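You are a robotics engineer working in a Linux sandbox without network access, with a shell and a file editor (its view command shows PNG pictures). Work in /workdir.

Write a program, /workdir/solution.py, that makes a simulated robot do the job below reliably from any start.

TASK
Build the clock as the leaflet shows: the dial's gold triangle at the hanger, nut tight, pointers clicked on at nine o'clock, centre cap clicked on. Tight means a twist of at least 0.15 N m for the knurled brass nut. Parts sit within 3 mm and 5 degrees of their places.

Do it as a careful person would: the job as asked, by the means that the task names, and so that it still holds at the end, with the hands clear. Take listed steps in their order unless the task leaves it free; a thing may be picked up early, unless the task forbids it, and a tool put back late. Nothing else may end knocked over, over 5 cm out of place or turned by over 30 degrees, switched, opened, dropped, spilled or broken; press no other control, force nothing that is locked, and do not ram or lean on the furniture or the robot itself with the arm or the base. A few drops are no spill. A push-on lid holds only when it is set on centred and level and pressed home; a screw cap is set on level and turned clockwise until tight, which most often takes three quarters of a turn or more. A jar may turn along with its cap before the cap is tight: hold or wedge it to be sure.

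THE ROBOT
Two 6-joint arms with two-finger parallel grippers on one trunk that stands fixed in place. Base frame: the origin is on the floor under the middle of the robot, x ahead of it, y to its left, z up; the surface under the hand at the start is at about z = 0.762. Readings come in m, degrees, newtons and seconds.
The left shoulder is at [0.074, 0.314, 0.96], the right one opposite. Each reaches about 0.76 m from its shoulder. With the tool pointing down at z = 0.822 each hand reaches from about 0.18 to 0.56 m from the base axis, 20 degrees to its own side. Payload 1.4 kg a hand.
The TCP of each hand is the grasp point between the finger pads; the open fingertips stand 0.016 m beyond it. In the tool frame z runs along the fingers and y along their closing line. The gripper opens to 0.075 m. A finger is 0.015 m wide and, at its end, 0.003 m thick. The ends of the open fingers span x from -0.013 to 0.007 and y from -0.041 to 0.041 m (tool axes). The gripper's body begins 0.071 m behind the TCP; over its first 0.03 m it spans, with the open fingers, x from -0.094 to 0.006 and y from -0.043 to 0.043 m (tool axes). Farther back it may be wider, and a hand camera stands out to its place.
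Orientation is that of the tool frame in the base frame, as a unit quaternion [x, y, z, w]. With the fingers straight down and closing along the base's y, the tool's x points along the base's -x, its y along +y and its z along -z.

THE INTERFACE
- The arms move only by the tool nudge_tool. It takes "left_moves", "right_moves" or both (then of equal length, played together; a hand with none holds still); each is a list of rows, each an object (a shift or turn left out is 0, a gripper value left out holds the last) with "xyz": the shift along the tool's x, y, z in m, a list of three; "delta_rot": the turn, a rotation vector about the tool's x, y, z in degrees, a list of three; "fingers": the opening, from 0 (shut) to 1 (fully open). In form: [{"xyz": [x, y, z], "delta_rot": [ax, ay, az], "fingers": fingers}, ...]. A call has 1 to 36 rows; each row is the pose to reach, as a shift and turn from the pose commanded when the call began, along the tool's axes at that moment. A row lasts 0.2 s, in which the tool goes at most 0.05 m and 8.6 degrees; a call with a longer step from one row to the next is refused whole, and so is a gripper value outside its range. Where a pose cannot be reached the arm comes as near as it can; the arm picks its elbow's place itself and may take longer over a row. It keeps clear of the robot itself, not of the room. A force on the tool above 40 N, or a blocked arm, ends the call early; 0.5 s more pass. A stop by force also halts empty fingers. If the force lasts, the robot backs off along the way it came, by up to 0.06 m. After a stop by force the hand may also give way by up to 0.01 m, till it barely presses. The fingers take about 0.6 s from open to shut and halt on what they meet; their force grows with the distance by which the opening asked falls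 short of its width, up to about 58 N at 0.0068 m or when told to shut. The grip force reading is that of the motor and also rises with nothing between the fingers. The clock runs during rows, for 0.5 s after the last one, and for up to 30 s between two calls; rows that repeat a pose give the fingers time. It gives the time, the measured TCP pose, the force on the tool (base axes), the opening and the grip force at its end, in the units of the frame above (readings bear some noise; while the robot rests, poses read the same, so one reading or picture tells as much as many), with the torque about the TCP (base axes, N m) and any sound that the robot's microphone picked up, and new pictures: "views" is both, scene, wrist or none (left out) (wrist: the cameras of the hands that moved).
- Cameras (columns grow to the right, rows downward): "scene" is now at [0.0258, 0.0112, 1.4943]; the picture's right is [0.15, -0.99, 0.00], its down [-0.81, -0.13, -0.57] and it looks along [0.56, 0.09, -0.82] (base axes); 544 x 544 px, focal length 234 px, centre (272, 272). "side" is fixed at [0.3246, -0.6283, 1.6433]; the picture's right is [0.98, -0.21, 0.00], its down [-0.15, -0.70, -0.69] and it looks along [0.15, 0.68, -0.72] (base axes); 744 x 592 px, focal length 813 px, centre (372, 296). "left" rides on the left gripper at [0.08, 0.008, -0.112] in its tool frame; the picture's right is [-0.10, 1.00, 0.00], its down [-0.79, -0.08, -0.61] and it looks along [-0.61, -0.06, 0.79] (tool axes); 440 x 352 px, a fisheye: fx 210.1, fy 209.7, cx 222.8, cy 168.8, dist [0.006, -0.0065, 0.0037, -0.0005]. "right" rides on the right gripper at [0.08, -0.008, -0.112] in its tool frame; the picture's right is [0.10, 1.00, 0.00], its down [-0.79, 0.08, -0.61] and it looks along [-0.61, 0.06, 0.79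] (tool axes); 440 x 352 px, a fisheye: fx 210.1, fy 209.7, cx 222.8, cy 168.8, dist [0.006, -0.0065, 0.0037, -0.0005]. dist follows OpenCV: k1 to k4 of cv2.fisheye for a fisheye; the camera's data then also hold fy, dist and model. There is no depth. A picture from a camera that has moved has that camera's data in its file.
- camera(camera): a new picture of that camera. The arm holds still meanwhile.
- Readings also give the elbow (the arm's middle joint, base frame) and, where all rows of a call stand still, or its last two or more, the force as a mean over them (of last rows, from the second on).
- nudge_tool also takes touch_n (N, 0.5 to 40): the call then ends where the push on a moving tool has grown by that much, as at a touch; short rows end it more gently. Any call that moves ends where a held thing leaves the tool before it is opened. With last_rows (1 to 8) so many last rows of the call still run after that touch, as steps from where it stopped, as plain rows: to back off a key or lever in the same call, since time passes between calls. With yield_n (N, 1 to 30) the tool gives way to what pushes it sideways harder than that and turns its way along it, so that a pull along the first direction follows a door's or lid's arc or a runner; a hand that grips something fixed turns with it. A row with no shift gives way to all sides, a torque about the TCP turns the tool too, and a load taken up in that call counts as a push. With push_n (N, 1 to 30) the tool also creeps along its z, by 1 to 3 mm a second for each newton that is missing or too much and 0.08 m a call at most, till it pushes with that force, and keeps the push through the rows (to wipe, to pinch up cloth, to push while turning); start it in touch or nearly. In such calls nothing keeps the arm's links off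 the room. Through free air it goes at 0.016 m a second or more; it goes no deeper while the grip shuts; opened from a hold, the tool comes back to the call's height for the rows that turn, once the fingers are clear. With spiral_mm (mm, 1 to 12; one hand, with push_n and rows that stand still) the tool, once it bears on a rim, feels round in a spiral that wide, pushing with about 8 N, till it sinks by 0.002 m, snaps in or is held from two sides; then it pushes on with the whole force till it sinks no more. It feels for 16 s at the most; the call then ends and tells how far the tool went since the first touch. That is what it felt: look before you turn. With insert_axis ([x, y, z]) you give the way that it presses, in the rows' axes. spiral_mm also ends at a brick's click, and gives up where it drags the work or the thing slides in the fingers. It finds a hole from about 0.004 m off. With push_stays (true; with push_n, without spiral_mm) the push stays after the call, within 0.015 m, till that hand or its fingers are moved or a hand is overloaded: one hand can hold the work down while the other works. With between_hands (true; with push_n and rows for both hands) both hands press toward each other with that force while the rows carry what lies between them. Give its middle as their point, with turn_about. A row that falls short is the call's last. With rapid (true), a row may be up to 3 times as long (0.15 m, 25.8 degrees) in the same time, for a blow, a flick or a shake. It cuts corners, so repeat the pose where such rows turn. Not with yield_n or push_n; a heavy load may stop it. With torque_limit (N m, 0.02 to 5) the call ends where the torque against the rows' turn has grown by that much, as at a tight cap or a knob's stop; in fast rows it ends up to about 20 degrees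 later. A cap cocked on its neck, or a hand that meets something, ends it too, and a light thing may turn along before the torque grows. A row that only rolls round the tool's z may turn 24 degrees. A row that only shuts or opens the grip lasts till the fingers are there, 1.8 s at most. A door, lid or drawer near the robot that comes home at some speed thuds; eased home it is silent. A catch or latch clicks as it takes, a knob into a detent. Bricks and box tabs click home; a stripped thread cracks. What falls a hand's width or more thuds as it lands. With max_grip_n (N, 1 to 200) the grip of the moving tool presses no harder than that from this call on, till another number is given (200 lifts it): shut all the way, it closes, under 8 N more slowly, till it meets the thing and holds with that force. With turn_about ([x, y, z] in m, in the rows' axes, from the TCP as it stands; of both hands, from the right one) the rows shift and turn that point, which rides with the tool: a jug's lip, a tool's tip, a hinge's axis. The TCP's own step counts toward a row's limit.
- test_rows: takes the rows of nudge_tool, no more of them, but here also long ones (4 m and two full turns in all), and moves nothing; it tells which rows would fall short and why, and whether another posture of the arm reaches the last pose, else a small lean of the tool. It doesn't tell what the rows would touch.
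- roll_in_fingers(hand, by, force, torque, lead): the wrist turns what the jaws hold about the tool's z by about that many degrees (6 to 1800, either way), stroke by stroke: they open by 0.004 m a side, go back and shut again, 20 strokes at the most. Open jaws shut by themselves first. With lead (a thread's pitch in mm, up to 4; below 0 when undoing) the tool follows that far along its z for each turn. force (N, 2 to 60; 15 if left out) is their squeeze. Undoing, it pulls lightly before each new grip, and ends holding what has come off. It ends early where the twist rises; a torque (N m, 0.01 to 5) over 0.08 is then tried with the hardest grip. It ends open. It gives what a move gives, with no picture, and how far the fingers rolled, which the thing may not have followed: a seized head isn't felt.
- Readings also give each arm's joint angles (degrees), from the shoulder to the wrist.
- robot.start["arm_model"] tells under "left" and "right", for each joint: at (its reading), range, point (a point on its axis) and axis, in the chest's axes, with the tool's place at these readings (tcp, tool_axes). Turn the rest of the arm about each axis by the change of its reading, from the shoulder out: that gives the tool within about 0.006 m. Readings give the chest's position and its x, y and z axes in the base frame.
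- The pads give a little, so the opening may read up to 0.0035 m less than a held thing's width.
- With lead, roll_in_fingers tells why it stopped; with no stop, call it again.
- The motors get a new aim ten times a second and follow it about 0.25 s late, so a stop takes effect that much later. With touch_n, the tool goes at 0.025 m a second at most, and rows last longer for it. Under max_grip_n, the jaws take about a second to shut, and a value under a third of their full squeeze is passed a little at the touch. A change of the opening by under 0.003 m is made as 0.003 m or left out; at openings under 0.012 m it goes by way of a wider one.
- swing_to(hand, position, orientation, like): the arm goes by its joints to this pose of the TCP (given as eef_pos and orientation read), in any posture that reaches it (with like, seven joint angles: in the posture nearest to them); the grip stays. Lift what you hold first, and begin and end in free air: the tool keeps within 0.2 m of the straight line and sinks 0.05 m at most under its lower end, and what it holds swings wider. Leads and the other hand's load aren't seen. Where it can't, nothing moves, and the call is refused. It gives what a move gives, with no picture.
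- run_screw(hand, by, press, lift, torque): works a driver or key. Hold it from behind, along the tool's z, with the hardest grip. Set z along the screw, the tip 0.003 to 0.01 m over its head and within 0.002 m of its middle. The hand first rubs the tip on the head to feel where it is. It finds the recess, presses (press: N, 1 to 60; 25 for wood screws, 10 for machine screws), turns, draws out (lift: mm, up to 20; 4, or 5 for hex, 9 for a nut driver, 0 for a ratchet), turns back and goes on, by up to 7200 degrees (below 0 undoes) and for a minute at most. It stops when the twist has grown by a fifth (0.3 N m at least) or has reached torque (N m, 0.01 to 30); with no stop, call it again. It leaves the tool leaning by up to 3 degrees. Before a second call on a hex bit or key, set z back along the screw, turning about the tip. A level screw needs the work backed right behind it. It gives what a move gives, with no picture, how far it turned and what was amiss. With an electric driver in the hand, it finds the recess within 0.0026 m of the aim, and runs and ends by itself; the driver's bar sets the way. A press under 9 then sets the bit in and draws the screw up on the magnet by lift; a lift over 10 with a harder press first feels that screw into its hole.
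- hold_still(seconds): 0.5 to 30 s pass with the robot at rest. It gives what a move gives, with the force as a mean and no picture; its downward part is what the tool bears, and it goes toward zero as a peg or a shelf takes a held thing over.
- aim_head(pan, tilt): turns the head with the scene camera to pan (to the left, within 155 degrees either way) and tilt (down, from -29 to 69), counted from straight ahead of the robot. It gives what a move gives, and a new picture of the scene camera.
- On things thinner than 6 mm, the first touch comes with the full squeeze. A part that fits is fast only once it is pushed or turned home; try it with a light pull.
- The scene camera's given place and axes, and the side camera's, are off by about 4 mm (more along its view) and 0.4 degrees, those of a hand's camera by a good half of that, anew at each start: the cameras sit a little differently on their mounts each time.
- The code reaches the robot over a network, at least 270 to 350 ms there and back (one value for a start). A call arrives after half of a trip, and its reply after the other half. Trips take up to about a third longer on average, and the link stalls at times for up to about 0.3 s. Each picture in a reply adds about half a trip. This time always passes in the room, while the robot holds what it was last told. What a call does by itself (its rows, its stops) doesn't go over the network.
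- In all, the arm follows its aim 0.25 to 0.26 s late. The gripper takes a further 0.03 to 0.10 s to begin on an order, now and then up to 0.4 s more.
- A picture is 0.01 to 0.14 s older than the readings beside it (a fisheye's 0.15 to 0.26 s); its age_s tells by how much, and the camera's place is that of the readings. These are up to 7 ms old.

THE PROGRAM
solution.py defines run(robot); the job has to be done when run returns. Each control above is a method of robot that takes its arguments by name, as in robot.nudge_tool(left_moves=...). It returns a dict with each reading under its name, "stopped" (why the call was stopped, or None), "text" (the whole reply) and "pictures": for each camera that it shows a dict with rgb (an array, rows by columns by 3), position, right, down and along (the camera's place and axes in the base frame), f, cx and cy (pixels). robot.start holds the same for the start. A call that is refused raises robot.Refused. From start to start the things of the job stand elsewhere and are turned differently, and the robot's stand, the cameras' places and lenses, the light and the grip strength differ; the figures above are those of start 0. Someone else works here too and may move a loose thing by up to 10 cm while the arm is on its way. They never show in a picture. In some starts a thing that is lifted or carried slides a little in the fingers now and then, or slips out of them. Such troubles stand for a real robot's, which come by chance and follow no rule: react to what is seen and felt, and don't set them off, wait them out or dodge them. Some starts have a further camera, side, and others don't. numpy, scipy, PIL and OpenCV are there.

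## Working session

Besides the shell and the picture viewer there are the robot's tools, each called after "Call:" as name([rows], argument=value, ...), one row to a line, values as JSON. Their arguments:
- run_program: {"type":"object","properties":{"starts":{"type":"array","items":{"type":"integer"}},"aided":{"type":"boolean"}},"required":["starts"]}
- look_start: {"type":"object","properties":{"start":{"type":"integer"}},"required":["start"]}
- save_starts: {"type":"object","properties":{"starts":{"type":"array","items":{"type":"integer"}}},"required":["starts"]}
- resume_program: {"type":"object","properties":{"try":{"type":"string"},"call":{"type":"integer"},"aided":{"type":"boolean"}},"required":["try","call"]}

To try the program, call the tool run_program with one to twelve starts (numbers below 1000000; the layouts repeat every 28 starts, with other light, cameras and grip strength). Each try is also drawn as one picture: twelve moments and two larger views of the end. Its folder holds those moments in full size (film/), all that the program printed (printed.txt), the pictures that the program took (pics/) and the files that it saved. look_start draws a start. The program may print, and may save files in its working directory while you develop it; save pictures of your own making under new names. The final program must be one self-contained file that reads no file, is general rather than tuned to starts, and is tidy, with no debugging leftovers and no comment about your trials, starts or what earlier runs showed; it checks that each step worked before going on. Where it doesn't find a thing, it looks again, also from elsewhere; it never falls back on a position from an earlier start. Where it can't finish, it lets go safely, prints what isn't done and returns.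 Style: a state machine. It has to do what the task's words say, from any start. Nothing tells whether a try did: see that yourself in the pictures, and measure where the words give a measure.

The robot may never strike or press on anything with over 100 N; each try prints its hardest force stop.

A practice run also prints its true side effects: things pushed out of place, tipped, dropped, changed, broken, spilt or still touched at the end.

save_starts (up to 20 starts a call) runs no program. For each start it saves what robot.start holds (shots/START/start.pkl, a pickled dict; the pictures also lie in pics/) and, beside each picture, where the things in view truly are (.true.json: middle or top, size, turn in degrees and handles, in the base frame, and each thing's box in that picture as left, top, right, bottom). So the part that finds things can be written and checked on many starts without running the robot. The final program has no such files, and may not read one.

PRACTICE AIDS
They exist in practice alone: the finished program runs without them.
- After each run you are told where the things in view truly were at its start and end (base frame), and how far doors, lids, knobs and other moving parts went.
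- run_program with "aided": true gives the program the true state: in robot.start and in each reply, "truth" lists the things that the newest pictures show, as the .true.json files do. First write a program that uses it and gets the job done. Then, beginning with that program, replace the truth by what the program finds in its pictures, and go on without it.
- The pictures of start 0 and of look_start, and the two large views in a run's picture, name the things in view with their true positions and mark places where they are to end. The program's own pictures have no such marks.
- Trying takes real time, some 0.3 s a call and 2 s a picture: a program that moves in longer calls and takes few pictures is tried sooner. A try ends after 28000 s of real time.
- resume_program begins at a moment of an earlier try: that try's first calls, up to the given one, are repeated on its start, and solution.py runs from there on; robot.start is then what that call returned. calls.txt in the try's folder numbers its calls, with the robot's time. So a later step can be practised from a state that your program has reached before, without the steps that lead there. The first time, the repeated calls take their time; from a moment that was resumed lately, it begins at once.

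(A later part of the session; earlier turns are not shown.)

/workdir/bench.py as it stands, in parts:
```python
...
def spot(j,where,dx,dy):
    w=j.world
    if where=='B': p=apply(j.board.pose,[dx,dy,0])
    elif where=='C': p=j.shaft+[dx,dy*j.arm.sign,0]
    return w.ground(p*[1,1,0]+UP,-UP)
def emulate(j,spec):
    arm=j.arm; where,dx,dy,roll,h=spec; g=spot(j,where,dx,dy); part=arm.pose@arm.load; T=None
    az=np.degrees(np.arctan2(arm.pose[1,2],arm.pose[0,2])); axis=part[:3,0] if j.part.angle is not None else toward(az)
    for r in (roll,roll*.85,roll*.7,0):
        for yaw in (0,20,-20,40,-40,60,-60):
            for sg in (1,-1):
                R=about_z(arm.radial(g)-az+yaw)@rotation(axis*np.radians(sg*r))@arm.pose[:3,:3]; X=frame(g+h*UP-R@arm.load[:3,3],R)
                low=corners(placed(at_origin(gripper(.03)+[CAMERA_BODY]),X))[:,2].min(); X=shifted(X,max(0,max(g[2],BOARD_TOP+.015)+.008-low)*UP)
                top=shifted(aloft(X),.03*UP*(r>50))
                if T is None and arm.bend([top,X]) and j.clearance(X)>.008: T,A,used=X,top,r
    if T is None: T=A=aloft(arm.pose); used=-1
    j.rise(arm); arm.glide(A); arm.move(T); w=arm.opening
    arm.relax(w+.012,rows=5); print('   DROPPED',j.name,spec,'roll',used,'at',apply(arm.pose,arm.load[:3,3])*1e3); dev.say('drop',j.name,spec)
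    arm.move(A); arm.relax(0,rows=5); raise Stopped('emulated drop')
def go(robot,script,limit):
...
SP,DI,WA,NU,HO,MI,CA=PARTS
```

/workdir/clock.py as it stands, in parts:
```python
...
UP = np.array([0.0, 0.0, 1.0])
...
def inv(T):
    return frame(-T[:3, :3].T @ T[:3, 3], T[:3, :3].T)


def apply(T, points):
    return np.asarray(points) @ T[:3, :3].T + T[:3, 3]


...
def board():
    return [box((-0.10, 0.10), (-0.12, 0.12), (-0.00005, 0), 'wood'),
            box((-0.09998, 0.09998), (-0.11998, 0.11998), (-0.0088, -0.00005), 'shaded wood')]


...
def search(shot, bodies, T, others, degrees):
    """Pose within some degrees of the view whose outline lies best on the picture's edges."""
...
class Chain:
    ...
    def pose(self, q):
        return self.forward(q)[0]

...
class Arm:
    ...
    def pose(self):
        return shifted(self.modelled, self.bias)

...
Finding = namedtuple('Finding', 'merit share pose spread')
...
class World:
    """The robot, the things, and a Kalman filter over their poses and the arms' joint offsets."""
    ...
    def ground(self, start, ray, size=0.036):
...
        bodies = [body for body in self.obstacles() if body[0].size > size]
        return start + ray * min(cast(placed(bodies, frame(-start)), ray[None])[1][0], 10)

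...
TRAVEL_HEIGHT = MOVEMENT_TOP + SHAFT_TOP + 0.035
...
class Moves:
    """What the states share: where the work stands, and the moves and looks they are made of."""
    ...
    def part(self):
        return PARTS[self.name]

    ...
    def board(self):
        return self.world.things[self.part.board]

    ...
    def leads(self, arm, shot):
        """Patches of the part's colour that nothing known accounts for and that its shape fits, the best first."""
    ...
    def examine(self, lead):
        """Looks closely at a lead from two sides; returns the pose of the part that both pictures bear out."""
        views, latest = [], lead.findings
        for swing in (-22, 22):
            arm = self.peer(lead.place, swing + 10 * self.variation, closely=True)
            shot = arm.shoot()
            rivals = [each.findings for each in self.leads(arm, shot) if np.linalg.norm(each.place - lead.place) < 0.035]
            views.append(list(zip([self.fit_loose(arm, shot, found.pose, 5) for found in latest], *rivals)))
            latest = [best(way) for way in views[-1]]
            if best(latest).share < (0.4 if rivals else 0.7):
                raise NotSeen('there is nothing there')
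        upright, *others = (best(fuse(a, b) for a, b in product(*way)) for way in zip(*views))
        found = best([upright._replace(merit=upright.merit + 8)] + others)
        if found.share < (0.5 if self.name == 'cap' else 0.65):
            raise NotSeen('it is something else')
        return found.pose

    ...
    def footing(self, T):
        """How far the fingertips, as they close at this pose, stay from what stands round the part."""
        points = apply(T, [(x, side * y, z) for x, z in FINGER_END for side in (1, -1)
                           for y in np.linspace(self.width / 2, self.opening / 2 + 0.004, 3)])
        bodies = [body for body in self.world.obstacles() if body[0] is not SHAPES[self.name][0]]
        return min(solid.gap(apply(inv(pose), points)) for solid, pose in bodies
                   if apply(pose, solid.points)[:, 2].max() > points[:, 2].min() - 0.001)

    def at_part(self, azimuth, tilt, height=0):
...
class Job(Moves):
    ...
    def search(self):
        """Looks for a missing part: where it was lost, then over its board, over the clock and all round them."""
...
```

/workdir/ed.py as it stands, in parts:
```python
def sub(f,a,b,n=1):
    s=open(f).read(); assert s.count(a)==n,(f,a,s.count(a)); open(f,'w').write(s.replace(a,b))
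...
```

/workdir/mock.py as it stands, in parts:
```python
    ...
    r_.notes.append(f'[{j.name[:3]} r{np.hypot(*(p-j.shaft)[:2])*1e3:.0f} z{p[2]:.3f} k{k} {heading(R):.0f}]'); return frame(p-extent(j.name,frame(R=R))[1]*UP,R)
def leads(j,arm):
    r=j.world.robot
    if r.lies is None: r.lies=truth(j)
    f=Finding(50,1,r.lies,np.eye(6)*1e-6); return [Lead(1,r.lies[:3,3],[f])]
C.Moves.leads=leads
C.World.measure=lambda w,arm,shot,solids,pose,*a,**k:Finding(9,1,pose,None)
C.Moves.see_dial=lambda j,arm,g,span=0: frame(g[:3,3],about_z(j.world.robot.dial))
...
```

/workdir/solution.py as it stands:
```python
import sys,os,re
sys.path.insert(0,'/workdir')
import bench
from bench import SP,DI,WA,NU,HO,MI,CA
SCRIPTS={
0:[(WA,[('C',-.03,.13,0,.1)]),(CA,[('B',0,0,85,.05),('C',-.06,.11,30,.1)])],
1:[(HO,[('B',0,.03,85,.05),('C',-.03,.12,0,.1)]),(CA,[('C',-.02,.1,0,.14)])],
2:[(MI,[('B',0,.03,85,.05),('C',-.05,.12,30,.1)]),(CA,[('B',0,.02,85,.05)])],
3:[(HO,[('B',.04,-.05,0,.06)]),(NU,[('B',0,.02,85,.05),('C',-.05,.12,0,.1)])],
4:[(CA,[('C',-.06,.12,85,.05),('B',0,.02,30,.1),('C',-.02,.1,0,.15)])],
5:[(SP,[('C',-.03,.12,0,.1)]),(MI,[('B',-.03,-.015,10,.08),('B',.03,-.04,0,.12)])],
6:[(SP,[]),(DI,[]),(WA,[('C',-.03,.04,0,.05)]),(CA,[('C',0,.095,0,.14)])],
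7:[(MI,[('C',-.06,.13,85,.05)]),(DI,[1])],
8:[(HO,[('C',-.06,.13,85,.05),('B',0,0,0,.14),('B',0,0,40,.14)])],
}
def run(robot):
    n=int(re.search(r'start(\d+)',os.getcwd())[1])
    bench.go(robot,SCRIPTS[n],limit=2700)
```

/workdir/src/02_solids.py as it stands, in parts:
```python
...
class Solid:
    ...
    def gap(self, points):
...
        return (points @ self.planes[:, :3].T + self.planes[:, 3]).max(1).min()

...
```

```bash
cd /workdir && cat > e_tmp.py <<'EOF'
from ed import *
sub(J,"""            rivals = [each.findings for each in self.leads(arm, shot) if np.linalg.norm(each.place - lead.place) < 0.035]
""","""            rivals = [findings for _, place, findings in self.leads(arm, shot)
                      if np.linalg.norm(place - lead.place) < 0.035]
""")
sub(J,"""        return min(solid.gap(apply(inv(pose), points)) for solid, pose in bodies
                   if apply(pose, solid.points)[:, 2].max() > points[:, 2].min() - 0.001)
""","""        return min([solid.gap(apply(inv(pose), points)) for solid, pose in bodies
                    if apply(pose, solid.points)[:, 2].max() > points[:, 2].min() - 0.001], default=np.inf)
""")
EOF
cat ed.py; python3 e_tmp.py; ./build.sh; cat src/06_world.py; sed -n 1,147p src/02_solids.py
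```

```text
def sub(f,a,b,n=1):
    s=open(f).read(); assert s.count(a)==n,(f,a,s.count(a)); open(f,'w').write(s.replace(a,b))
def between(f,a,b,new):
    s=open(f).read(); i=s.index(a); j=s.index(b,i) if b else len(s); open(f,'w').write(s[:i]+new+s[j:])
G,S,X,V,A,W,P,J,K=['/workdir/src/'+n+'.py' for n in '01_geometry 02_solids 03_pictures 04_survey 05_arm 06_world 07_parts 08_job 09_job2'.split()]

# ---------------------------------------------------------------- where everything is

class Thing:
    """Something that stands on the bench, with the parts that lie on it."""

    def __init__(self, name, height, solids, index, fittings=()):
        self.name, self.height, self.solids = name, height, solids
        self.fittings = fittings                # solids that are in the way but no good as landmarks
        self.states = slice(index, index + 4)   # x, y, z and heading in the world's estimate
        self.pose = np.eye(4)
        self.parts = {}                         # poses in the thing's frame

    def names(self):
        """For each body, the part that it belongs to; the dial, which bears the dots, comes first."""
        names = sorted(self.parts, key=lambda name: name != 'dial')
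        return [name for name in names for _ in SHAPES[name]] + [None] * len(self.solids)

    def bodies(self):
        names = sorted(self.parts, key=lambda name: name != 'dial')
        return [(solid, self.parts[name]) for name in names for solid in SHAPES[name]] + at_origin(self.solids)

    def dots(self):
        return apply(self.parts['dial'], DIAL_DOTS) if self.name == 'clock' and 'dial' in self.parts else None

    def place(self, name):
        return self.pose @ self.parts[name]

    def share_of(self, name, fit):
        """How much of one part's outline a fit of this thing has found."""
        own = np.array(self.names())[fit.owners] == name
        return fit.found[own].sum() / max(own.sum(), 8)


# merit: outline points found less those missed; share: their share; spread: the pose's covariance
Finding = namedtuple('Finding', 'merit share pose spread')


def best(findings):
    return max(findings, key=lambda finding: finding.merit)


def fuse(a, b):
    """One finding from two that were made from different sides; its share is zero if they disagree."""
    gap, blur = twist(a.pose, b.pose), np.linalg.inv(belief(0.001, 1))   # blur: how well a camera's pose is known
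    both = np.linalg.inv(a.spread + b.spread + 2 * blur)
    discord, gain = gap @ both @ gap, (b.spread + blur) @ both
    return Finding(a.merit + b.merit - discord / 2, (a.share + b.share) / 2 * (discord < 40),
                   shifted(b.pose, gain @ gap), b.spread - gain @ b.spread)


class World:
    """The robot, the things, and a Kalman filter over their poses and the arms' joint offsets."""

    def __init__(self, robot):
        self.robot, self.time, self.clicked = robot, 0, False
        self.arms = self.left, self.right = Arm(self, 'left'), Arm(self, 'right')
        self.clock = Thing('clock', MOVEMENT_TOP, [BLOCK, MOVEMENT, HANGER] + SHAFT, 12)
        self.hanger = Thing('hanger', MOVEMENT_TOP, [], 24, [BASE_PLATE])   # stays when the clock turns with the dial
        self.things = {thing.name: thing for thing in (
            self.clock, Thing('dial board', BOARD_TOP, board() + [DIAL_STAND], 16, PEGS),
            Thing('pointer board', BOARD_TOP, board(), 20, RESTS), self.hanger)}
        self.covariance = np.diag([np.radians(2.5) ** 2] * 12 + [0.0] * 16)

    def call(self, control, **arguments):
        reply = getattr(self.robot, control)(**arguments)
        if 'left_eef_pos' in reply:
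            self.time = reply['clock']
            for arm in self.arms:
                arm.read(reply)
        self.clicked |= 'snap' in str(reply.get('heard'))
        if reply.get('stopped'):
            for arm in self.arms:
                arm.resync()
            raise Stopped(reply['stopped'])
        return reply

    def other(self, arm):
        return self.right if arm is self.left else self.left

    def settle(self, thing, pose):
        """Starts a thing's estimate afresh from a rough pose."""
        thing.pose = shifted(pose, (thing.height - pose[2, 3]) * UP)
        self.covariance[thing.states, :] = self.covariance[:, thing.states] = 0
        self.loosen(thing, 0.007, 2.3, 0.001)

    def tie(self, thing, other, degrees):
        """Sets a thing's estimate to that of another, turned by an angle."""
        thing.pose = other.pose @ frame(R=about_z(degrees))
        self.covariance[thing.states, :] = self.covariance[other.states, :]
        self.covariance[:, thing.states] = self.covariance[:, other.states]

    def loosen(self, thing, shift, degrees, height=0):
        """Allows for a thing having been pushed a little."""
        self.covariance[thing.states, thing.states] += np.diag([shift, shift, height, np.radians(degrees)]) ** 2

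    def nearest(self, place):
        return min((thing for thing in self.things.values() if thing.solids),
                   key=lambda thing: np.linalg.norm((thing.pose[:3, 3] - place)[:2]))

    def obstacles(self):
        return at_origin([BENCH]) + [body for thing in self.things.values()
                                     for body in placed(thing.bodies() + at_origin(thing.fittings), thing.pose)]

    def ground(self, start, ray, size=0.036):
        """Where a ray from a point meets the bench, or a body of some size that stands on it."""
        bodies = [body for body in self.obstacles() if body[0].size > size]
        return start + ray * min(cast(placed(bodies, frame(-start)), ray[None])[1][0], 10)

    def surroundings(self, arm, skip=()):
        """All bodies but those of some solids, in the frame of the arm's camera."""
        bodies = [body for each in self.arms for body in placed(each.bodies(), each.pose)]
        bodies += [body for each in self.things.values() for body in placed(each.bodies(), each.pose)]
        return placed([body for body in bodies if body[0] not in skip], inv(arm.pose @ arm.camera))

    def sight(self, arm, thing, span=0, learn=True):
        """Finds a thing with a hand camera, within span degrees at first, and corrects the arm's pose by it."""
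        guess, pivot = inv(arm.pose @ arm.camera) @ thing.pose, inv(arm.camera)[:3, 3]
        bodies, chosen = thing.bodies(), None
        others = self.surroundings(arm, [solid for solid, _ in bodies])

        def credit(fit):
            """A few edges are easily matched by chance, so they count only near the guess."""
            jump = twist(inv(arm.camera @ fit.pose), inv(arm.camera @ guess))
            far = max(np.linalg.norm(jump[:3]) / 0.002, np.degrees(np.linalg.norm(jump[3:]))) > 3.5 + span
            return 0 if far and fit.found.sum() < 80 else fit.share

        for _ in range(2):
            shot = arm.shoot()
            for degrees in (span, span + 4, span + 9):
                start = search(shot, bodies, guess, others, degrees) if degrees else guess
                prior = belief(0.02, 8) if degrees else belief(0.004, 2)
                fit = Fit(shot, bodies, start, others, prior, pivot, dots=thing.dots())
                if chosen is None or credit(fit) > credit(chosen) + 0.03:
                    chosen = fit
                if credit(chosen) > 0.6:
                    break
            if credit(chosen) > 0.45:
                seen = arm.camera @ chosen.pose
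                if learn:
                    self.update(arm, thing, seen)
                arm.bias = twist(thing.pose @ inv(seen), arm.modelled)
                return shot, chosen
        raise NotSeen(f'the {thing.name} does not show in the {arm.side} camera')

    def update(self, arm, thing, seen):
        """Kalman step for a thing seen at this pose in the arm's tool frame."""
        tool = thing.pose @ inv(seen)
        joints = slice(0, 6) if arm is self.left else slice(6, 12)
        H = np.zeros((6, len(self.covariance)))
        H[:, joints] = arm.jacobian()
        H[:, thing.states] = -np.c_[np.eye(6, 3), np.r_[np.cross(UP, tool[:3, 3] - thing.pose[:3, 3]), UP]]
        self.covariance += np.diag([np.radians(0.03)] * 12 + [0.0001, 0.0001, 0, 0.001] * 3 + [0] * 4) ** 2
        noise = np.diag([0.0015] * 3 + [np.radians(0.4)] * 3) ** 2
        miss = twist(tool, arm.modelled)
        if thing is not self.clock and miss @ np.linalg.solve(H @ self.covariance @ H.T + noise, miss) > 60:
            self.loosen(thing, 0.05, 15)     # someone has moved it
        gain = self.covariance @ H.T @ np.linalg.inv(H @ self.covariance @ H.T + noise)
        change = gain @ miss
        self.covariance -= gain @ H @ self.covariance
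        for each, offsets in zip(self.arms, np.degrees(change[:12]).reshape(2, 6)):
            each.offset = each.offset + offsets
        for each in self.things.values():
            x, y, z, turn = change[each.states]
            each.pose = shifted(each.pose, np.array([x, y, z, 0, 0, turn]))

    def measure(self, arm, shot, solids, pose, shift, degrees, span=0, dots=None):
        """Finds the pose of some solids in the base frame, near a given one.

        shift and degrees say how far off the given pose may be along and about the level line
        of sight, the level line across it and the vertical.
        """
        eye = arm.pose @ arm.camera
        line = pose[:3, 3] - eye[:3, 3]
        axes = eye[:3, :3].T @ about_z(np.degrees(np.arctan2(line[1], line[0])))
        guess, bodies, others = inv(eye) @ pose, at_origin(solids), self.surroundings(arm, solids)
        if span:
            guess = search(shot, bodies, guess, others, span)
        fit = Fit(shot, bodies, guess, others, belief(shift, degrees, axes), reaches=(5, 3, 2, 2), dots=dots)
        both = np.kron(np.eye(2), eye[:3, :3])
        return Finding(2 * fit.found.sum() - len(fit.found), fit.share, eye @ fit.pose,
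                       both @ np.linalg.inv(fit.information) @ both.T)


# ---------------------------------------------------------------- shapes of the things

class Solid:
    """A convex body of one material."""

    def __init__(self, points, material):
        points = np.asarray(points, float)
        hull = ConvexHull(points)
        self.points, self.material = points, material
        self.middle = points.mean(0)
        self.size = np.linalg.norm(points - self.middle, axis=1).max()
        self.planes, face = np.unique(np.round(hull.equations, 7), axis=0, return_inverse=True)
        face = face.ravel()
        edges = np.array([(*np.delete(hull.simplices[i], k), face[i], face[j])
                          for i in range(len(face)) for k, j in enumerate(hull.neighbors[i])
                          if j > i and face[i] != face[j]])
        self.starts, self.ends, self.faces = points[edges[:, 0]], points[edges[:, 1]], edges[:, 2:]

    def outline(self, eye, step):
        """Points on the outline seen from eye, step radians apart, with their outward normals."""
        facing = self.planes[:, :3] @ eye + self.planes[:, 3] > 0
        rim = facing[self.faces[:, 0]] != facing[self.faces[:, 1]]
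        if not rim.any():
            return np.zeros((0, 3)), np.zeros((0, 3))
        a, b = self.starts[rim] - eye, self.ends[rim] - eye
        cross = np.cross(a, b)
        normals = unit(cross) * np.sign(np.sum(cross * (a + eye - self.middle), 1))[:, None]
        arcs = np.arctan2(np.linalg.norm(cross, axis=1), np.sum(a * b, 1))
        total = np.r_[0, np.cumsum(arcs)]
        along = np.arange(step / 2, total[-1], step)
        i = np.searchsorted(total, along) - 1
        share = (along - total[i]) / arcs[i]
        near = share * np.linalg.norm(a, axis=1)[i]
        share = near / (near + (1 - share) * np.linalg.norm(b, axis=1)[i])
        return eye + a[i] + (b[i] - a[i]) * share[:, None], normals[i]

    def gap(self, points):
        """About how far the nearest of some points is from the body; negative if one is inside."""
        return (points @ self.planes[:, :3].T + self.planes[:, 3]).max(1).min()

    def hit(self, eye, rays):
        """Distance along each ray to the body, infinite for a miss."""
        distance = np.full(len(rays), np.inf)
        near = np.linalg.norm(np.cross(rays, self.middle - eye), axis=1) < self.size
        slope = rays[near] @ self.planes[:, :3].T
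        with np.errstate(divide='ignore', invalid='ignore'):
            t = -(self.planes[:, :3] @ eye + self.planes[:, 3]) / slope
        enter, leave = np.where(slope < 0, t, 0).max(1), np.where(slope >= 0, t, np.inf).min(1)
        distance[near] = np.where((enter < leave) & (enter > 0), enter, np.inf)
        return distance


def box(xs, ys, zs, material):
    return Solid([(x, y, z) for x in xs for y in ys for z in zs], material)


def lathe(profile, material, at=(0, 0), sides=32):
    """Body of revolution from a list of (radius, height)."""
    angles = np.arange(sides) * 2 * np.pi / sides
    grow = 2 / (1 + np.cos(np.pi / sides))
    return Solid([(at[0] + grow * r * np.cos(a), at[1] + grow * r * np.sin(a), z)
                  for r, z in profile for a in angles], material)


def disc(radius, bottom, top, material, at=(0, 0), sides=32):
    return lathe([(radius, bottom), (radius, top)], material, at, sides)


def rounded_block(half, radius, bottom, top, material):
    profile = [(radius, bottom), (radius, top - radius), (0.707 * radius, top - 0.293 * radius), (0, top)]
    return Solid([(sx * (half - radius + r * np.cos(a)), sy * (half - radius + r * np.sin(a)), z)
                  for sx in (1, -1) for sy in (1, -1) for a in np.radians([0, 45, 90])
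                  for r, z in profile], material)


def pointer(length, widest_at, half_width):
    blade = [(x, side * y, z) for x, y in ((0.006, 0.00286), (widest_at, half_width), (length, 0.0002))
             for side in (1, -1) for z in (0, 0.0024)]
    return [disc(0.008, 0, 0.0065, 'black'), Solid(blade, 'black')]


def board():
    return [box((-0.10, 0.10), (-0.12, 0.12), (-0.00005, 0), 'wood'),
            box((-0.09998, 0.09998), (-0.11998, 0.11998), (-0.0088, -0.00005), 'shaded wood')]


@lru_cache(None)
def gripper(opening):
    """Fingers (the first four bodies) and gripper body in the tool frame."""
    knuckle = [(0.006, 0, -0.0104), (0.006, 0.0075, -0.0104),
               (-0.0269, 0.0004, -0.0104), (-0.0269, 0.004, -0.0104)]
    tip = [(x, y, 0.016) for x in (0.006, -0.0063) for y in (0.00015, 0.00277)]
    root = [(0.009, 0.0208, -0.05), (0.009, 0.004, -0.05), (-0.05, 0.004, -0.05), (-0.05, 0.012, -0.05)]
    fingers = [Solid([(x, side * (opening / 2 + y), z) for x, y, z in knuckle + end], 'robot')
               for side in (1, -1) for end in (tip, root)]
    wide = opening / 2 + 0.032
    return fingers + [box((-0.094, 0.010), (-wide, wide), (-0.07, -0.048), 'robot'),
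                      box((-0.094, 0.012), (-0.055, 0.055), (-0.13, -0.06), 'robot')]


CORNER = np.array([0.006, 0.0, 0.016])   # lowest edge of the fingertips of a tilted tool
HAND_POINTS = np.vstack([np.mgrid[-0.094:0.012:6j, -0.058:0.058:6j, -0.13:-0.048:5j].reshape(3, -1).T,
                         np.mgrid[-0.02:0.006:2j, -0.025:0.025:3j, -0.03:0.016:3j].reshape(3, -1).T])
CAMERA_BODY = box((0.06, 0.098), (-0.028, 0.028), (-0.135, -0.108), 'robot')
FINGER_END = [(0.006, 0.016), (0, 0.016), (-0.0063, 0.016), (-0.011, 0.01), (-0.016, 0.004), (0.006, 0.006)]   # x, z
BENCH = box((0.25, 0.68), (-0.6, 0.6), (0.73, 0.74), 'table')   # as far as the leaflet

# The clock's frame: origin on top of the movement, z up the shaft, x toward the hanger.
MOVEMENT_TOP = 0.818
SHAFT_TOP = 0.042
BLOCK = box((-0.0422, 0.0422), (-0.0422, 0.0422), (-0.067, -0.007), 'wood')
BASE_PLATE = box((-0.065, 0.065), (-0.08, 0.08), (-0.078, -0.067), 'steel')
MOVEMENT = rounded_block(0.0287, 0.0042, -0.007, 0.0002, 'black')
HANGER = box((0.028, 0.098), (-0.007, 0.007), (-0.005, -0.003), 'steel')
SHAFT = [lathe([(0.0039, 0), (0.0039, 0.0203), (0.0029, 0.0215)], 'brass', sides=20),
         disc(0.0029, 0.0215, 0.0295, 'white', sides=16),
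         disc(0.0023, 0.0295, 0.0355, 'brass', sides=16),
         disc(0.0009, 0.0355, 0.042, 'steel', sides=12)]

# A board's frame: origin in the middle of its top.
BOARD_TOP = 0.7485
BOARD_HALF = (0.10, 0.12)
DIAL_STAND = disc(0.03, 0, 0.046, 'wood', at=(0.01, 0.04))
PEGS = [disc(0.008, 0, 0.0087, 'wood', at, sides=12) for at in ((0.05, -0.09), (-0.045, -0.09))]
RESTS = [disc(0.008, 0, 0.0087, 'wood', (0.05, 0.075), sides=12),
         disc(0.006, 0, 0.0087, 'wood', (-0.0453, 0.075), sides=12),
         box((0.046, 0.054), (-0.074, -0.006), (0, 0.0087), 'wood'),
         box((-0.074, 0.012), (-0.034, -0.026), (0, 0.0087), 'wood')]

# A part's frame: origin in the middle of its foot, x toward its tip or its triangle.
DIAL_RADIUS, DIAL_THICKNESS = 0.075, 0.0056
DIAL_DOTS = np.array([apply(frame(R=about_z(30 * hour)), [0.0632, 0, DIAL_THICKNESS])
                      for hour in range(1, 12)])
DOME = [(0.0065 * np.cos(a), 0.0066 + 0.0034 * np.sin(a)) for a in np.radians([0, 25, 50, 75, 89])]
SHAPES = {
    'spacer': [disc(0.016, 0, 0.004, 'black')],
    'dial': [disc(DIAL_RADIUS, 0, DIAL_THICKNESS, 'resin', sides=90)],
    'washer': [disc(0.011, 0, 0.002, 'brass')],
    'nut': [disc(0.0125, 0, 0.0075, 'brass')],
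    'hour pointer': pointer(0.0437, 0.0267, 0.00675),
    'minute pointer': pointer(0.0625, 0.0397, 0.00486),
    'cap': [lathe([(0.0065, 0)] + DOME, 'brass', sides=24)],
}
THICKNESS = {name: solids[0].points[:, 2].max() for name, solids in SHAPES.items()}
TRIANGLE = box((0.053, 0.074), (-0.011, 0.011), (0, DIAL_THICKNESS), 'brass')
```

```bash
cd /workdir && cat src/05_arm.py src/07_parts.py
```

```text
# ---------------------------------------------------------------- the arms

JOINTS = [0, 1, 3, 4, 5, 6]                                # the third reading belongs to no joint
STIFFNESS = np.array([80, 80, 80, 10, 10, 10.0])           # N m per radian
FRICTION = np.array([0.45, 1.5, 0.9, 1.4, 0.95, 0.85])     # lag of a moving joint behind its command
BACKLASH = np.array([0.17, 0, 0, 0, 0.12, 0.12])
FLEX = np.array([0, 0.035, 0.035, 0.035, 0, 0])
KICK = np.array([[0.95, 3.1, 1.9, 1.6, 1.3, 1.1],          # pulse that just frees a joint, downward
                 [1.0, 2.4, 1.5, 1.8, 1.3, 1.1]])          # and upward in its reading
KICK_RANGE = np.array([1.6, 1.6, 1.6, 2.2, 2.2, 2.2])      # how many times stronger it may have to be
YIELD = np.array([0.5, 1.2, 1.0, 0.5, 0.45, 0.45])         # travel per degree of pulse beyond that
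UPRIGHT, SIDEWAYS = (0, 1, 3), (0, 1, 4)                   # joints to pulse, by how the hand is held
FULL_OPENING = 0.075


class Chain:
    """Kinematics of one arm."""

    def __init__(self, start, side):
        model = start['arm_model'][side]
        chest = frame(start['chest position'], np.array(start['chest axes']).T)
        self.zero = np.array(model['at'])[JOINTS]
        self.low, self.high = np.array(model['range'])[JOINTS].T
        self.points = apply(chest, np.array(model['point'])[JOINTS])
        self.axes = unit(np.array(model['axis'])[JOINTS]) @ chest[:3, :3].T
        self.tool = chest @ frame(model['tcp'], Rotation.from_matrix(np.array(model['tool_axes']).T).as_matrix())

    def forward(self, q):
        """Tool pose and Jacobian (per radian) at these joint angles."""
        T, points, axes = np.eye(4), [], []
        for point, axis, angle in zip(self.points, self.axes, np.radians(q - self.zero)):
            points.append(apply(T, point))
            axes.append(T[:3, :3] @ axis)
            R = rotation(axis * angle)
            T = T @ frame(point - R @ point, R)
        T = T @ self.tool
        return T, np.vstack([np.cross(axes, T[:3, 3] - np.array(points)).T, np.array(axes).T])

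    def pose(self, q):
        return self.forward(q)[0]

    def inverse(self, goal, q):
        """Joint angles for a pose, sought from q on; None if there are none."""
        weights = np.array([1, 1, 1, 0.2, 0.2, 0.2])
        for _ in range(40):
            T, J = self.forward(q)
            error, J = twist(goal, T) * weights, J * weights[:, None]
            if np.linalg.norm(error) < 1e-5:
                return q
            step = np.degrees(np.linalg.solve(J.T @ J + 1e-5 * np.eye(6), J.T @ error))
            q = q + step * min(1, 15 / np.abs(step).max())
        return None

    def margin(self, q):
        """Degrees left to the nearest joint limit or to a stretched elbow."""
        return min((q - self.low).min(), (self.high - q).min(), q[2] - 22)


class Arm:
    """One arm: where it is thought to be, and moves that allow for its friction."""

    def __init__(self, world, side):
        start = world.robot.start
        self.world, self.side, self.sign = world, side, 1 if side == 'left' else -1
        self.chain = Chain(start, side)
        self.read(start)
        self.resync()
        self.offset = np.zeros(6)        # true joint angles less their readings
        self.bias = np.zeros(6)          # what the offsets left unexplained at the last sight
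        self.band, self.centre = FRICTION.copy(), np.zeros(6)   # friction as learned: half width and middle
        self.kicks = {joints: KICK.copy() for joints in (UPRIGHT, SIDEWAYS)}
        self.camera = inv(self.reading) @ Shot(start['pictures'][side]).pose
        self.part, self.load = None, None   # the part in the fingers, and its pose in the tool frame

    def read(self, reply):
        place = np.array(reply[self.side + '_eef_pos'])
        self.reading = frame(place, Rotation.from_quat(reply[self.side + '_orientation']).as_matrix())
        q = np.array(reply[self.side + '_joint angles'])[JOINTS]
        T, J = self.chain.forward(q)
        J = np.radians(J[:3])    # the place is given more finely than the angles
        self.q = q + J.T @ np.linalg.solve(J @ J.T + np.eye(3) * 1e-5, place - T[:3, 3])
        self.opening = reply[self.side + '_gripper_width']
        self.torque = np.array(reply[self.side + '_ft_torque'])

    def resync(self):
        """At the start, and after a stop of either arm, the commanded pose is about the measured one."""
        self.command, self.aim, self.anchor, self.adrift = self.q.copy(), self.reading.copy(), None, True

    def fix_aim(self):
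        """Commands the present aim outright: rows count from the commanded pose and would carry its error along."""
        with suppress(self.world.robot.Refused):
            self.adrift = False
            self.world.call('swing_to', hand=self.side, position=self.aim[:3, 3].tolist(),
                            orientation=Rotation.from_matrix(self.aim[:3, :3]).as_quat().tolist(),
                            like=np.insert(self.command, 2, 0).tolist())

    @property
    def link(self):
        """Joint readings without the backlash and flex that the command causes."""
        strain = self.command - self.q
        return self.q - BACKLASH * np.clip(strain / 0.08, -1, 1) - FLEX * strain

    @property
    def modelled(self):
        return self.chain.pose(self.link + self.offset)

    @property
    def pose(self):
        return shifted(self.modelled, self.bias)

    def jacobian(self, point=ORIGIN):
        """Jacobian of a point given in the tool frame."""
        T, J = self.chain.forward(self.q + self.offset)
        J[:3] += np.cross(J[3:].T, T[:3, :3] @ point).T
        return J

    def radial(self, place):
        """Azimuth of a place as seen from the shoulder."""
        x, y, _ = place - self.chain.points[0]
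        return np.degrees(np.arctan2(y, x))

    def solve(self, T, near=None):
        if near is None:
            near = np.array([-self.radial(T[:3, 3]), 40, 90, 0, 90, 0])
        q = self.chain.inverse(shifted(T, -self.bias), near + self.offset)
        if q is None or self.chain.margin(q - self.offset) < 0:
            raise OutOfReach(f'the {self.side} arm cannot reach {np.round(T[:3, 3], 3)}')
        return q - self.offset

    def bend(self, poses, margin=5):
        """The elbow's least bend over these poses; zero if one is out of reach or near a joint's limit.

        A nearly straight arm cannot be moved finely.
        """
        q, least = None, np.inf
        for T in poses:
            try:
                q = self.solve(T, q)
            except OutOfReach:
                return 0
            least = min(least, q[2] if self.chain.margin(q) >= margin else 0)
        return least

    def strain_for(self, force, point):
        """Joint commands beyond the links that make a point of the tool push with this force."""
        return np.degrees(self.jacobian(point)[:3].T @ force / STIFFNESS)

    def play(self, commands, opening=None, **options):
        """Sends joint commands as rows, a row for each unless the step is too long."""
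        poses, last = [], self.aim
        for q in commands:
            T = self.chain.pose(q)
            step = twist(T, last)
            count = int(max(np.linalg.norm(step[:3]) / 0.045, np.degrees(np.linalg.norm(step[3:])) / 8)) + 1
            poses += [shifted(last, step * (i + 1) / count) for i in range(count)]
            last = T
        fingers = {} if opening is None else {'fingers': float(np.clip(opening / FULL_OPENING, 0, 1))}
        self.anchor = None
        for first in range(0, len(poses), 36):
            batch = poses[first:first + 36]
            rows = [dict(xyz=T[:3, 3].tolist(), delta_rot=np.degrees(rotation_vector(T[:3, :3])).tolist(), **fingers)
                    for T in inv(self.aim) @ batch]
            reply = self.world.call('nudge_tool', **{self.side + '_moves': rows}, **options)
            if any('out of reach' in key for key in reply):
                self.resync()
                self.fix_aim()
                raise OutOfReach(f'the {self.side} arm fell short of its way')
            self.aim = batch[-1]
        self.command = np.array(commands[-1])

    def track(self, path, opening=None, strain=None, **options):
        """Takes the joints along a path, leading each by its friction; in free air that friction is learned."""
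        start = last = self.q
        lag = np.clip(self.command - self.q - self.centre, -self.band, self.band)
        push = self.centre + (0 if strain is None else strain)
        commands = []
        for q in path:
            lag = np.clip(lag + (q - last) * self.band / 0.06, -self.band, self.band)
            commands += [q + push + lag] if commands else [start + push + lag, q + push + lag]
            last = q
        self.play(commands + commands[-1:], opening, **options)
        if strain is None:
            way, miss = np.sign(lag), np.clip(path[-1] - self.q, -1, 1)
            telling = (np.abs(lag) >= self.band) & (((self.q - start) * way > 0.25) | (miss * way > 0.15))
            self.centre = np.clip(self.centre + 0.3 * miss * telling, -FRICTION, FRICTION)
            self.band = np.clip(self.band + 0.3 * miss * way * telling, 0.4 * FRICTION, 2 * FRICTION)

    def follow(self, poses, opening=None, **options):
        path = [self.q]
        for T in poses:
            path.append(self.solve(T, path[-1]))
        self.track(path[1:], opening, **options)

    def move(self, goal, opening=None, step=0.015, **options):
        """Straight line to a pose, step metres a row."""
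        start = self.pose
        way = twist(goal, start)
        count = int(max(np.linalg.norm(way[:3]) / step, np.degrees(np.linalg.norm(way[3:])) / 5)) + 1
        self.follow([shifted(start, way * (i + 1) / count) for i in range(count)], opening, **options)

    def glide(self, goal, opening=None):
        """Straight line in the joints to a pose, for long ways through free air."""
        if self.adrift:
            self.fix_aim()
        end = self.solve(goal)
        way = twist(goal, self.pose)
        count = int(max(np.linalg.norm(way[:3]) / 0.025, np.abs(end - self.q).max() / 5)) + 2
        ease = (1 - np.cos(np.linspace(0, np.pi, count + 1)[1:, None])) / 2
        self.track(self.q + (end - self.q) * ease, opening)

    def relax(self, opening=None, rows=2, **options):
        """Takes the strain off the joints where they stand."""
        self.play([self.link + self.centre] * rows, opening, **options)

    def pulse(self, shift, azimuth, point, look, joints):
        """Moves a point of the tool a little by one short pulse on three joints; look() then tells how far.

        A steady command would first wind a joint up against its friction and then let it jump.
        The shift is along the azimuth, across it and upward; with no height, the coarse shoulder joint is spared.
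        """
        kicks, joints, axes = self.kicks[joints], list(joints), about_z(azimuth)
        at = self.link if self.anchor is None else self.anchor
        before, J = apply(self.pose, point), axes.T @ np.radians(self.jacobian(point)[:3])
        wanted, got = np.zeros((2, 6))
        movers = joints if len(shift) == 3 else joints[::2]
        wanted[movers] = np.linalg.solve(J[:len(shift), movers], shift)
        size = np.abs(wanted) * np.linalg.norm(J, axis=0)
        used = (size > [0.0002, 0.0004, 0.0002, 0.0002, 0.0002, 0.0002]) | (size == size.max())
        way, entry = np.sign(wanted), ((wanted > 0).astype(int), np.arange(6))
        kick = kicks[entry]
        height = kick + 0.8 * np.abs(wanted) / YIELD
        rest = at + self.centre
        rest[joints] = (at + (kicks[1] - kicks[0]) / 4)[joints]
        self.play([rest, np.where(used, at + way * height, rest), rest + wanted * used])
        look()
        got[joints] = np.linalg.solve(J[:, joints], (apply(self.pose, point) - before) @ axes)
        self.anchor = 0.8 * (at + got) + 0.2 * self.link
        freed = got * way > [0.02, 0.04, 0.04, 0.05, 0.05, 0.05]
        change = 0.4 * (height - kick) + np.where(freed, -0.4 * got * way / YIELD, 0.03 * KICK[entry])
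        kicks[entry] = np.clip(kick + change * used, 0.5 * KICK[entry], KICK_RANGE * KICK[entry])

    def servo(self, point, goal, look, azimuth, tolerance, tries=25):
        """Pulses a point of the tool to its goal; tolerances are along the azimuth, across it and upward."""
        kicks = self.kicks[UPRIGHT].copy()
        for _ in range(tries):
            error = (goal - apply(self.pose, point)) @ about_z(azimuth)
            off = np.abs(error) > tolerance
            if not off.any():
                return
            shift = np.sign(error) * np.clip(np.abs(error) - 0.3 * np.array(tolerance), 0, 0.003)
            self.pulse(shift if off[2] else shift[:2], azimuth, point, look, UPRIGHT)
        self.kicks[UPRIGHT] = np.minimum(kicks, self.kicks[UPRIGHT])   # something may have been in the way
        raise Trouble(f'the {self.side} hand does not settle in its place')

    def shoot(self):
        return Shot(self.world.call('camera', camera=self.side)['pictures'][self.side])

    def bodies(self):
        """The gripper and its load in the tool frame."""
        load = [(solid, self.load) for solid in SHAPES[self.part]] if self.part else []
        return at_origin(gripper(round(self.opening, 4))) + load


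# ---------------------------------------------------------------- the parts

@dataclass
class Part:
    board: str
    home: np.ndarray     # pose on its board
    width: float         # between the fingers
    bore: float          # radius of its hole
    hold: float          # height of the fingertips over its foot
    grip: float          # newtons
    rest: float          # height of its foot on the shaft: where the hand sets it down
    seat: float          # and where it ends
    angle: float = None  # from twelve o'clock, for a part that has to point somewhere


PARTS = {
    'spacer': Part('dial board', frame([0.05, -0.09, 0.0087]), 0.032, 0.005, -0.0025, 20, 0.004, 0),
    'dial': Part('dial board', frame([0.01, 0.04, 0.046]), 0.0065, 0.0048, 0, 40, 0.007, 0.004, 0),
    'washer': Part('dial board', frame([-0.045, -0.09, 0.0087]), 0.022, 0.0046, -0.0025, 15, 0.014, 0.010),
    'nut': Part('pointer board', frame([0.05, 0.075, 0.0087]), 0.025, 0.0044, 0.002, 30, 0.016, 0.012),
    'hour pointer': Part('pointer board', frame([0.05, -0.0662, 0.0087], about_z(90)),
                         0.016, 0.0031, 0.003, 60, 0.0228, 0.0217, 90),
    'minute pointer': Part('pointer board', frame([-0.0662, -0.03, 0.0087]),
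                           0.016, 0.0025, 0.003, 60, 0.0303, 0.0292, 0),
    'cap': Part('pointer board', frame([-0.0453, 0.075, 0.0087]), 0.013, 0.0012, 0.0018, 60, 0.0382, 0.037),
}
CLICKING = ('hour pointer', 'minute pointer', 'cap')
LEDGES = {SHAFT_TOP: 0.0009, 0.0355: 0.0023, 0.0295: 0.0029, 0.0215: 0.0039}   # the shaft's radius under each
FREE_SPOTS = {'dial board': (-0.07, -0.035, 0), 'pointer board': (-0.07, 0.022, 0)}
TRAVEL_HEIGHT = MOVEMENT_TOP + SHAFT_TOP + 0.035
DROOP = 6                # a pointer that is not clicked on hangs its tip by this angle
PITCH = 0.00075          # of the nut's thread
TWIST = 0.26             # N m at which the nut is left; about 0.06 of the reading is the wrist's friction
DIAL_LEAD = 1.7          # the dial is set ahead by this much, since the nut drags it clockwise
PATIENCE = 4000          # seconds after which a step that fails is not tried again


def pinch(place, azimuth, tilt):
    """Tool pose whose fingertips reach down to a place, with the flat of the pads just over it."""
    R = lean(azimuth, tilt)
    return frame(place - np.interp(tilt, (25, 45), (0.0018, 0)) * toward(azimuth) - R @ CORNER, R)


def edgewise(centre, azimuth, dip):
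    """Tool pose that takes a level dial by its faces, from the side."""
    R = about_z(azimuth) @ about_y(dip) @ lean(0, 90) @ about_z(-90)
    return frame(centre - DIAL_RADIUS * toward(azimuth) + 0.01 * R[:, 2], R)


def at_rim(centre, azimuth, gap):
    """Tool pose with the upright backs of the shut fingers a gap from the dial's rim."""
    R = lean(azimuth, 38)
    return frame(centre - (DIAL_RADIUS + gap + 0.0095) * toward(azimuth) - 0.014 * UP - R @ CORNER, R)


def over_blade(angle):
    """Whether a finger stands over a pointer whose blade is at this angle from the hand's azimuth."""
    return 46 < abs(wrap(angle)) < 134


def aloft(T):
    """The pose above T with the fingertips at travelling height."""
    return shifted(T, (TRAVEL_HEIGHT - apply(T, CORNER)[2]) * UP)


def slack(part, height):
    """How far off the shaft's axis a part at this height may be before its next step down."""
    ahead = [radius for top, radius in LEDGES.items() if max(part.rest, height - 0.006) < top < height + 0.0015]
    return np.clip(0.7 * (part.bore - max(ahead)), 0.00045, 0.0012) if ahead else 0.0012



def attitudes(name):
    """For each way in which a loose part can lie, upright first, the orientations that it may have."""
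    if PARTS[name].angle is None:
        ways = [(0, 0, [0])] + [(roll, 0, range(-90, 90, 10)) for roll in (90, -90) if THICKNESS[name] > 0.006]
    else:
        ways = [(roll, 4 if roll else 0, range(0, 360, 6)) for roll in (0, 90, -90, 180)]
    return [[about_z(turn) @ about_y(dip) @ about_x(roll) for turn in turns] for roll, dip, turns in ways]


def extent(name, pose):
    """The middle of a part at this pose, and the height of its lowest point."""
    solids = SHAPES[name]
    middle = apply(pose, np.mean([solid.middle for solid in solids], 0))
    return middle, corners(placed(at_origin(solids), pose))[:, 2].min()
```

```bash
cd /workdir && python3 - <<'EOF'
from ed import *
f='/workdir/mock.py'
sub(f,"def leads(j,arm):","def leads(j,arm,shot):")
sub(f,"C.World.measure=lambda w,arm,shot,solids,pose,*a,**k:Finding(9,1,pose,None)","C.World.measure=lambda w,arm,shot,solids,pose,*a,**k:Finding(9,1,pose,np.eye(6)*1e-6)\nC.search=lambda shot,bodies,guess,*a:guess\ndef tg(j,arm):\n    b=arm.bias.copy(); otg(j,arm); arm.bias[:]=b\notg=C.Moves.touch_ground; C.Moves.touch_ground=tg")
EOF
(timeout 500 python3 mock.py 0 3 7 > m0.txt 2>&1 &) ; DROP="spa was nut hou min cap" timeout 500 python3 mock.py 0 1 2 3 4 5 2>&1 | cut -c1-900; cat m0.txt | cut -c1-500
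```

```text
0 y0.16 spacer: left washer: left nut: left hour pointer: left minute pointer: left cap: left The clock is built. calls 562 near 0.099 sw sp:l26/-17 [spa r160 z0.749 k0 0] wa:l26/-17 [was r103 z0.740 k0 0] wa:l38/-17 nu:l40/-17 [nut r215 z0.749 k2 -60] nu:l34/-17 lay40 nu:l26/-17 sw:l[ 28.  33. -72.] ho:r48/46 [hou r329 z0.749 k0 -120] ho:r50/44 mi:l36/-26 [min r215 z0.749 k1 -114] mi:r50/44 mi:l44/-41 ca:l26/-17 [cap r166 z0.749 k1 -40] | minJ3 ('thho', ('r', 45, 45)) cond ('thho', ('r', 45, 45)) 68s
1 y-0.04 spacer: left washer: left washer: neither hand can get at it washer: neither hand can get at it washer: neither hand can get at it washer: neither hand can get at it washer: neither hand can get at it washer: neither hand can get at it washer: neither hand can get at it washer: neither hand can get at it Not done: the washer is not fitted; the nut is not fitted; the hour pointer is not fitted; the minute pointer is not fitted; the cap is not fitted. calls 182 near 0.105 sw sp:l32/-36 [spa r17 z0.818 k0 0] sp:l44/-36 wa:l32/-36 [was r81 z0.740 k0 0] | minJ3 ('fesp', ('l', 62, 50)) cond ('fewa', ('l', 120, 42)) 10s
2 y0.01 spacer: left washer: left nut: left hour pointer: left minute pointer: left cap: left cap: neither hand can get at it cap: neither hand can get at it cap: neither hand can get at it cap: neither hand can get at it cap: neither hand can get at it cap: neither hand can get at it cap: neither hand can get at it cap: neither hand can get at it Not done: the cap is not fitted. calls 584 near 0.104 sw sp:l26/-32 [spa r127 z0.740 k0 0] sp:l28/-32 wa:l26/-32 [was r216 z0.749 k0 0] wa:l28/-32 nu:r28/33 [nut r213 z0.749 k0 0] nu:r32/33 sw:l[ 36.  18. -87.] ho:r30/47 [hou r202 z0.749 k1 -156] ho:r32/33 lay40 ho:r32/27 mi:r30/31 [min r212 z0.749 k1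 -108] mi:r32/33 mi:r36/63 ca:r30/33 [cap r31 z0.828 k0 0] | minJ3 ('thmi', ('r', 43, 65)) cond ('fewa', ('l', 109, 47)) 66s
3 y0.06 spacer: left washer: left nut: left hour pointer: left minute pointer: left cap: left The clock is built. calls 548 near 0.103 sw sp:l26/-27 [spa r169 z0.749 k0 0] wa:l26/-27 [was r145 z0.740 k0 0] wa:l44/-27 nu:r34/37 [nut r154 z0.749 k2 80] nu:r38/37 lay40 sw:l[ 28.  23. -82.] ho:r36/45 [hou r168 z0.749 k2 102] ho:r44/37 ho:r42/67 mi:r36/34 [min r199 z0.749 k0 -108] mi:r42/66 ca:r36/37 [cap r168 z0.749 k1 20] ca:r38/37 | minJ3 ('thho', ('r', 49, 57)) cond ('fewa', ('l', 132, 28)) 48s
4 y0.06 spacer: left washer: left nut: left hour pointer: left minute pointer: left cap: left The clock is built. calls 569 near 0.103 sw sp:l26/-27 [spa r201 z0.740 k0 0] sp:l42/-27 wa:l26/-27 [was r25 z0.828 k0 0] wa:r44/37 nu:r34/37 [nut r154 z0.740 k2 -30] nu:r38/37 lay40 sw:l[ 28.  23. -82.] ho:r36/47 [hou r349 z0.749 k0 -126] ho:r42/7 mi:r36/35 [min r240 z0.740 k2 120] mi:l36/-27 lay45 mi:l26/3 ca:r36/37 [cap r105 z0.740 k2 70] ca:r44/37 ca:r38/37 | minJ3 ('thmi', ('l', 48, 70)) cond ('fenu', ('r', 128, 36)) 54s
5 y0.06 spacer: left spacer: neither hand can get at it spacer: neither hand can get at it spacer: neither hand can get at it spacer: neither hand can get at it spacer: neither hand can get at it spacer: neither hand can get at it spacer: neither hand can get at it spacer: neither hand can get at it Not done: the spacer is not fitted; the dial is not fitted; the washer is not fitted; the nut is not fitted; the hour pointer is not fitted; the minute pointer is not fitted; the cap is not fitted. calls 96 near 0.616 sw sp:l26/-27 [spa r73 z0.751 k0 0] | minJ3 ('fesp', ('l', 83, 53)) cond ('fesp', ('l', 83, 53)) 7s
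0 y0.16 The clock is built. calls 357 near 0.099 sw sp:l26/-17 wa:l26/-17 nu:l40/-17 sw:l[ 28.  33. -72.] ho:r48/47 mi:l36/-25 ca:l26/-17 | minJ3 ('thho', ('r', 47, 44)) cond ('feho', ('r', 100, 38)) 25s
3 y0.06 The clock is built. calls 358 near 0.103 sw sp:l26/-27 wa:l26/-27 nu:r34/37 sw:l[ 28.  23. -82.] ho:r36/46 mi:r36/36 ca:r36/37 | minJ3 ('thnu', ('r', 48, 57)) cond ('feca', ('r', 112, 41)) 26s
7 y0.06 The clock is built. calls 358 near 0.103 sw sp:l26/-27 wa:l26/-27 nu:r34/37 sw:l[ 28.  23. -82.] ho:r36/48 mi:r36/36 ca:r36/37 | minJ3 ('thnu', ('r', 49, 57)) cond ('femi', ('r', 122, 40)) 22s
```

```bash
cd /workdir && rm -rf src_v042 && cp -r src src_v042 && python3 - <<'EOF'
from ed import *
f='/workdir/bench.py'
sub(f,"    return w.ground(p*[1,1,0]+UP,-UP)\n","    elif where=='U': p=(1-dx)*(j.board.pose@j.part.home)[:3,3]+dx*j.shaft+[dy,0,0]\n    return w.ground(p*[1,1,0]+UP,-UP)\n")
sub(f,"part=arm.pose@arm.load; T=None\n","part=arm.pose@arm.load; T=None\n    h=h or TRAVEL_HEIGHT-g[2]\n")
EOF
cat > sol_bench.py <<'EOF'
import sys,os,re
sys.path.insert(0,'/workdir')
import bench
from bench import SP,DI,WA,NU,HO,MI,CA
def U(*us): return [('U',u,0,0,.05 if u<.06 else None) for u in us]
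SCRIPTS={
0:[(CA,U(.3,.55,.15,.4))],
1:[(HO,U(.2,.5,.35,.1))],
2:[(MI,U(.1,.45,.6,.25))],
3:[(NU,U(.25,.5,.05,.4))],
4:[(CA,U(.05,.45,.6,.25))],
5:[(HO,U(.05,.4,.6,.25))],
6:[(SP,U(.2,.5)),(WA,U(.1,.5))],
7:[(MI,U(.3,.55,.02,.4))],
8:[(SP,[]),(DI,[]),(CA,U(.8,.5))],
9:[(SP,[]),(DI,[]),(NU,U(.8,.55))],
10:[(HO,U(.3)),(MI,U(.2)),(CA,U(.2,.5))],
11:[(WA,U(.3)),(NU,U(.4)),(CA,U(.35,.1))],
}
def run(robot):
    n=int(re.search(r'start(\d+)',os.getcwd())[1])
    bench.go(robot,SCRIPTS[n],limit=2700)
EOF
cp sol_bench.py solution.py; python3 -c "import solution"
```

```text
(no output)
```

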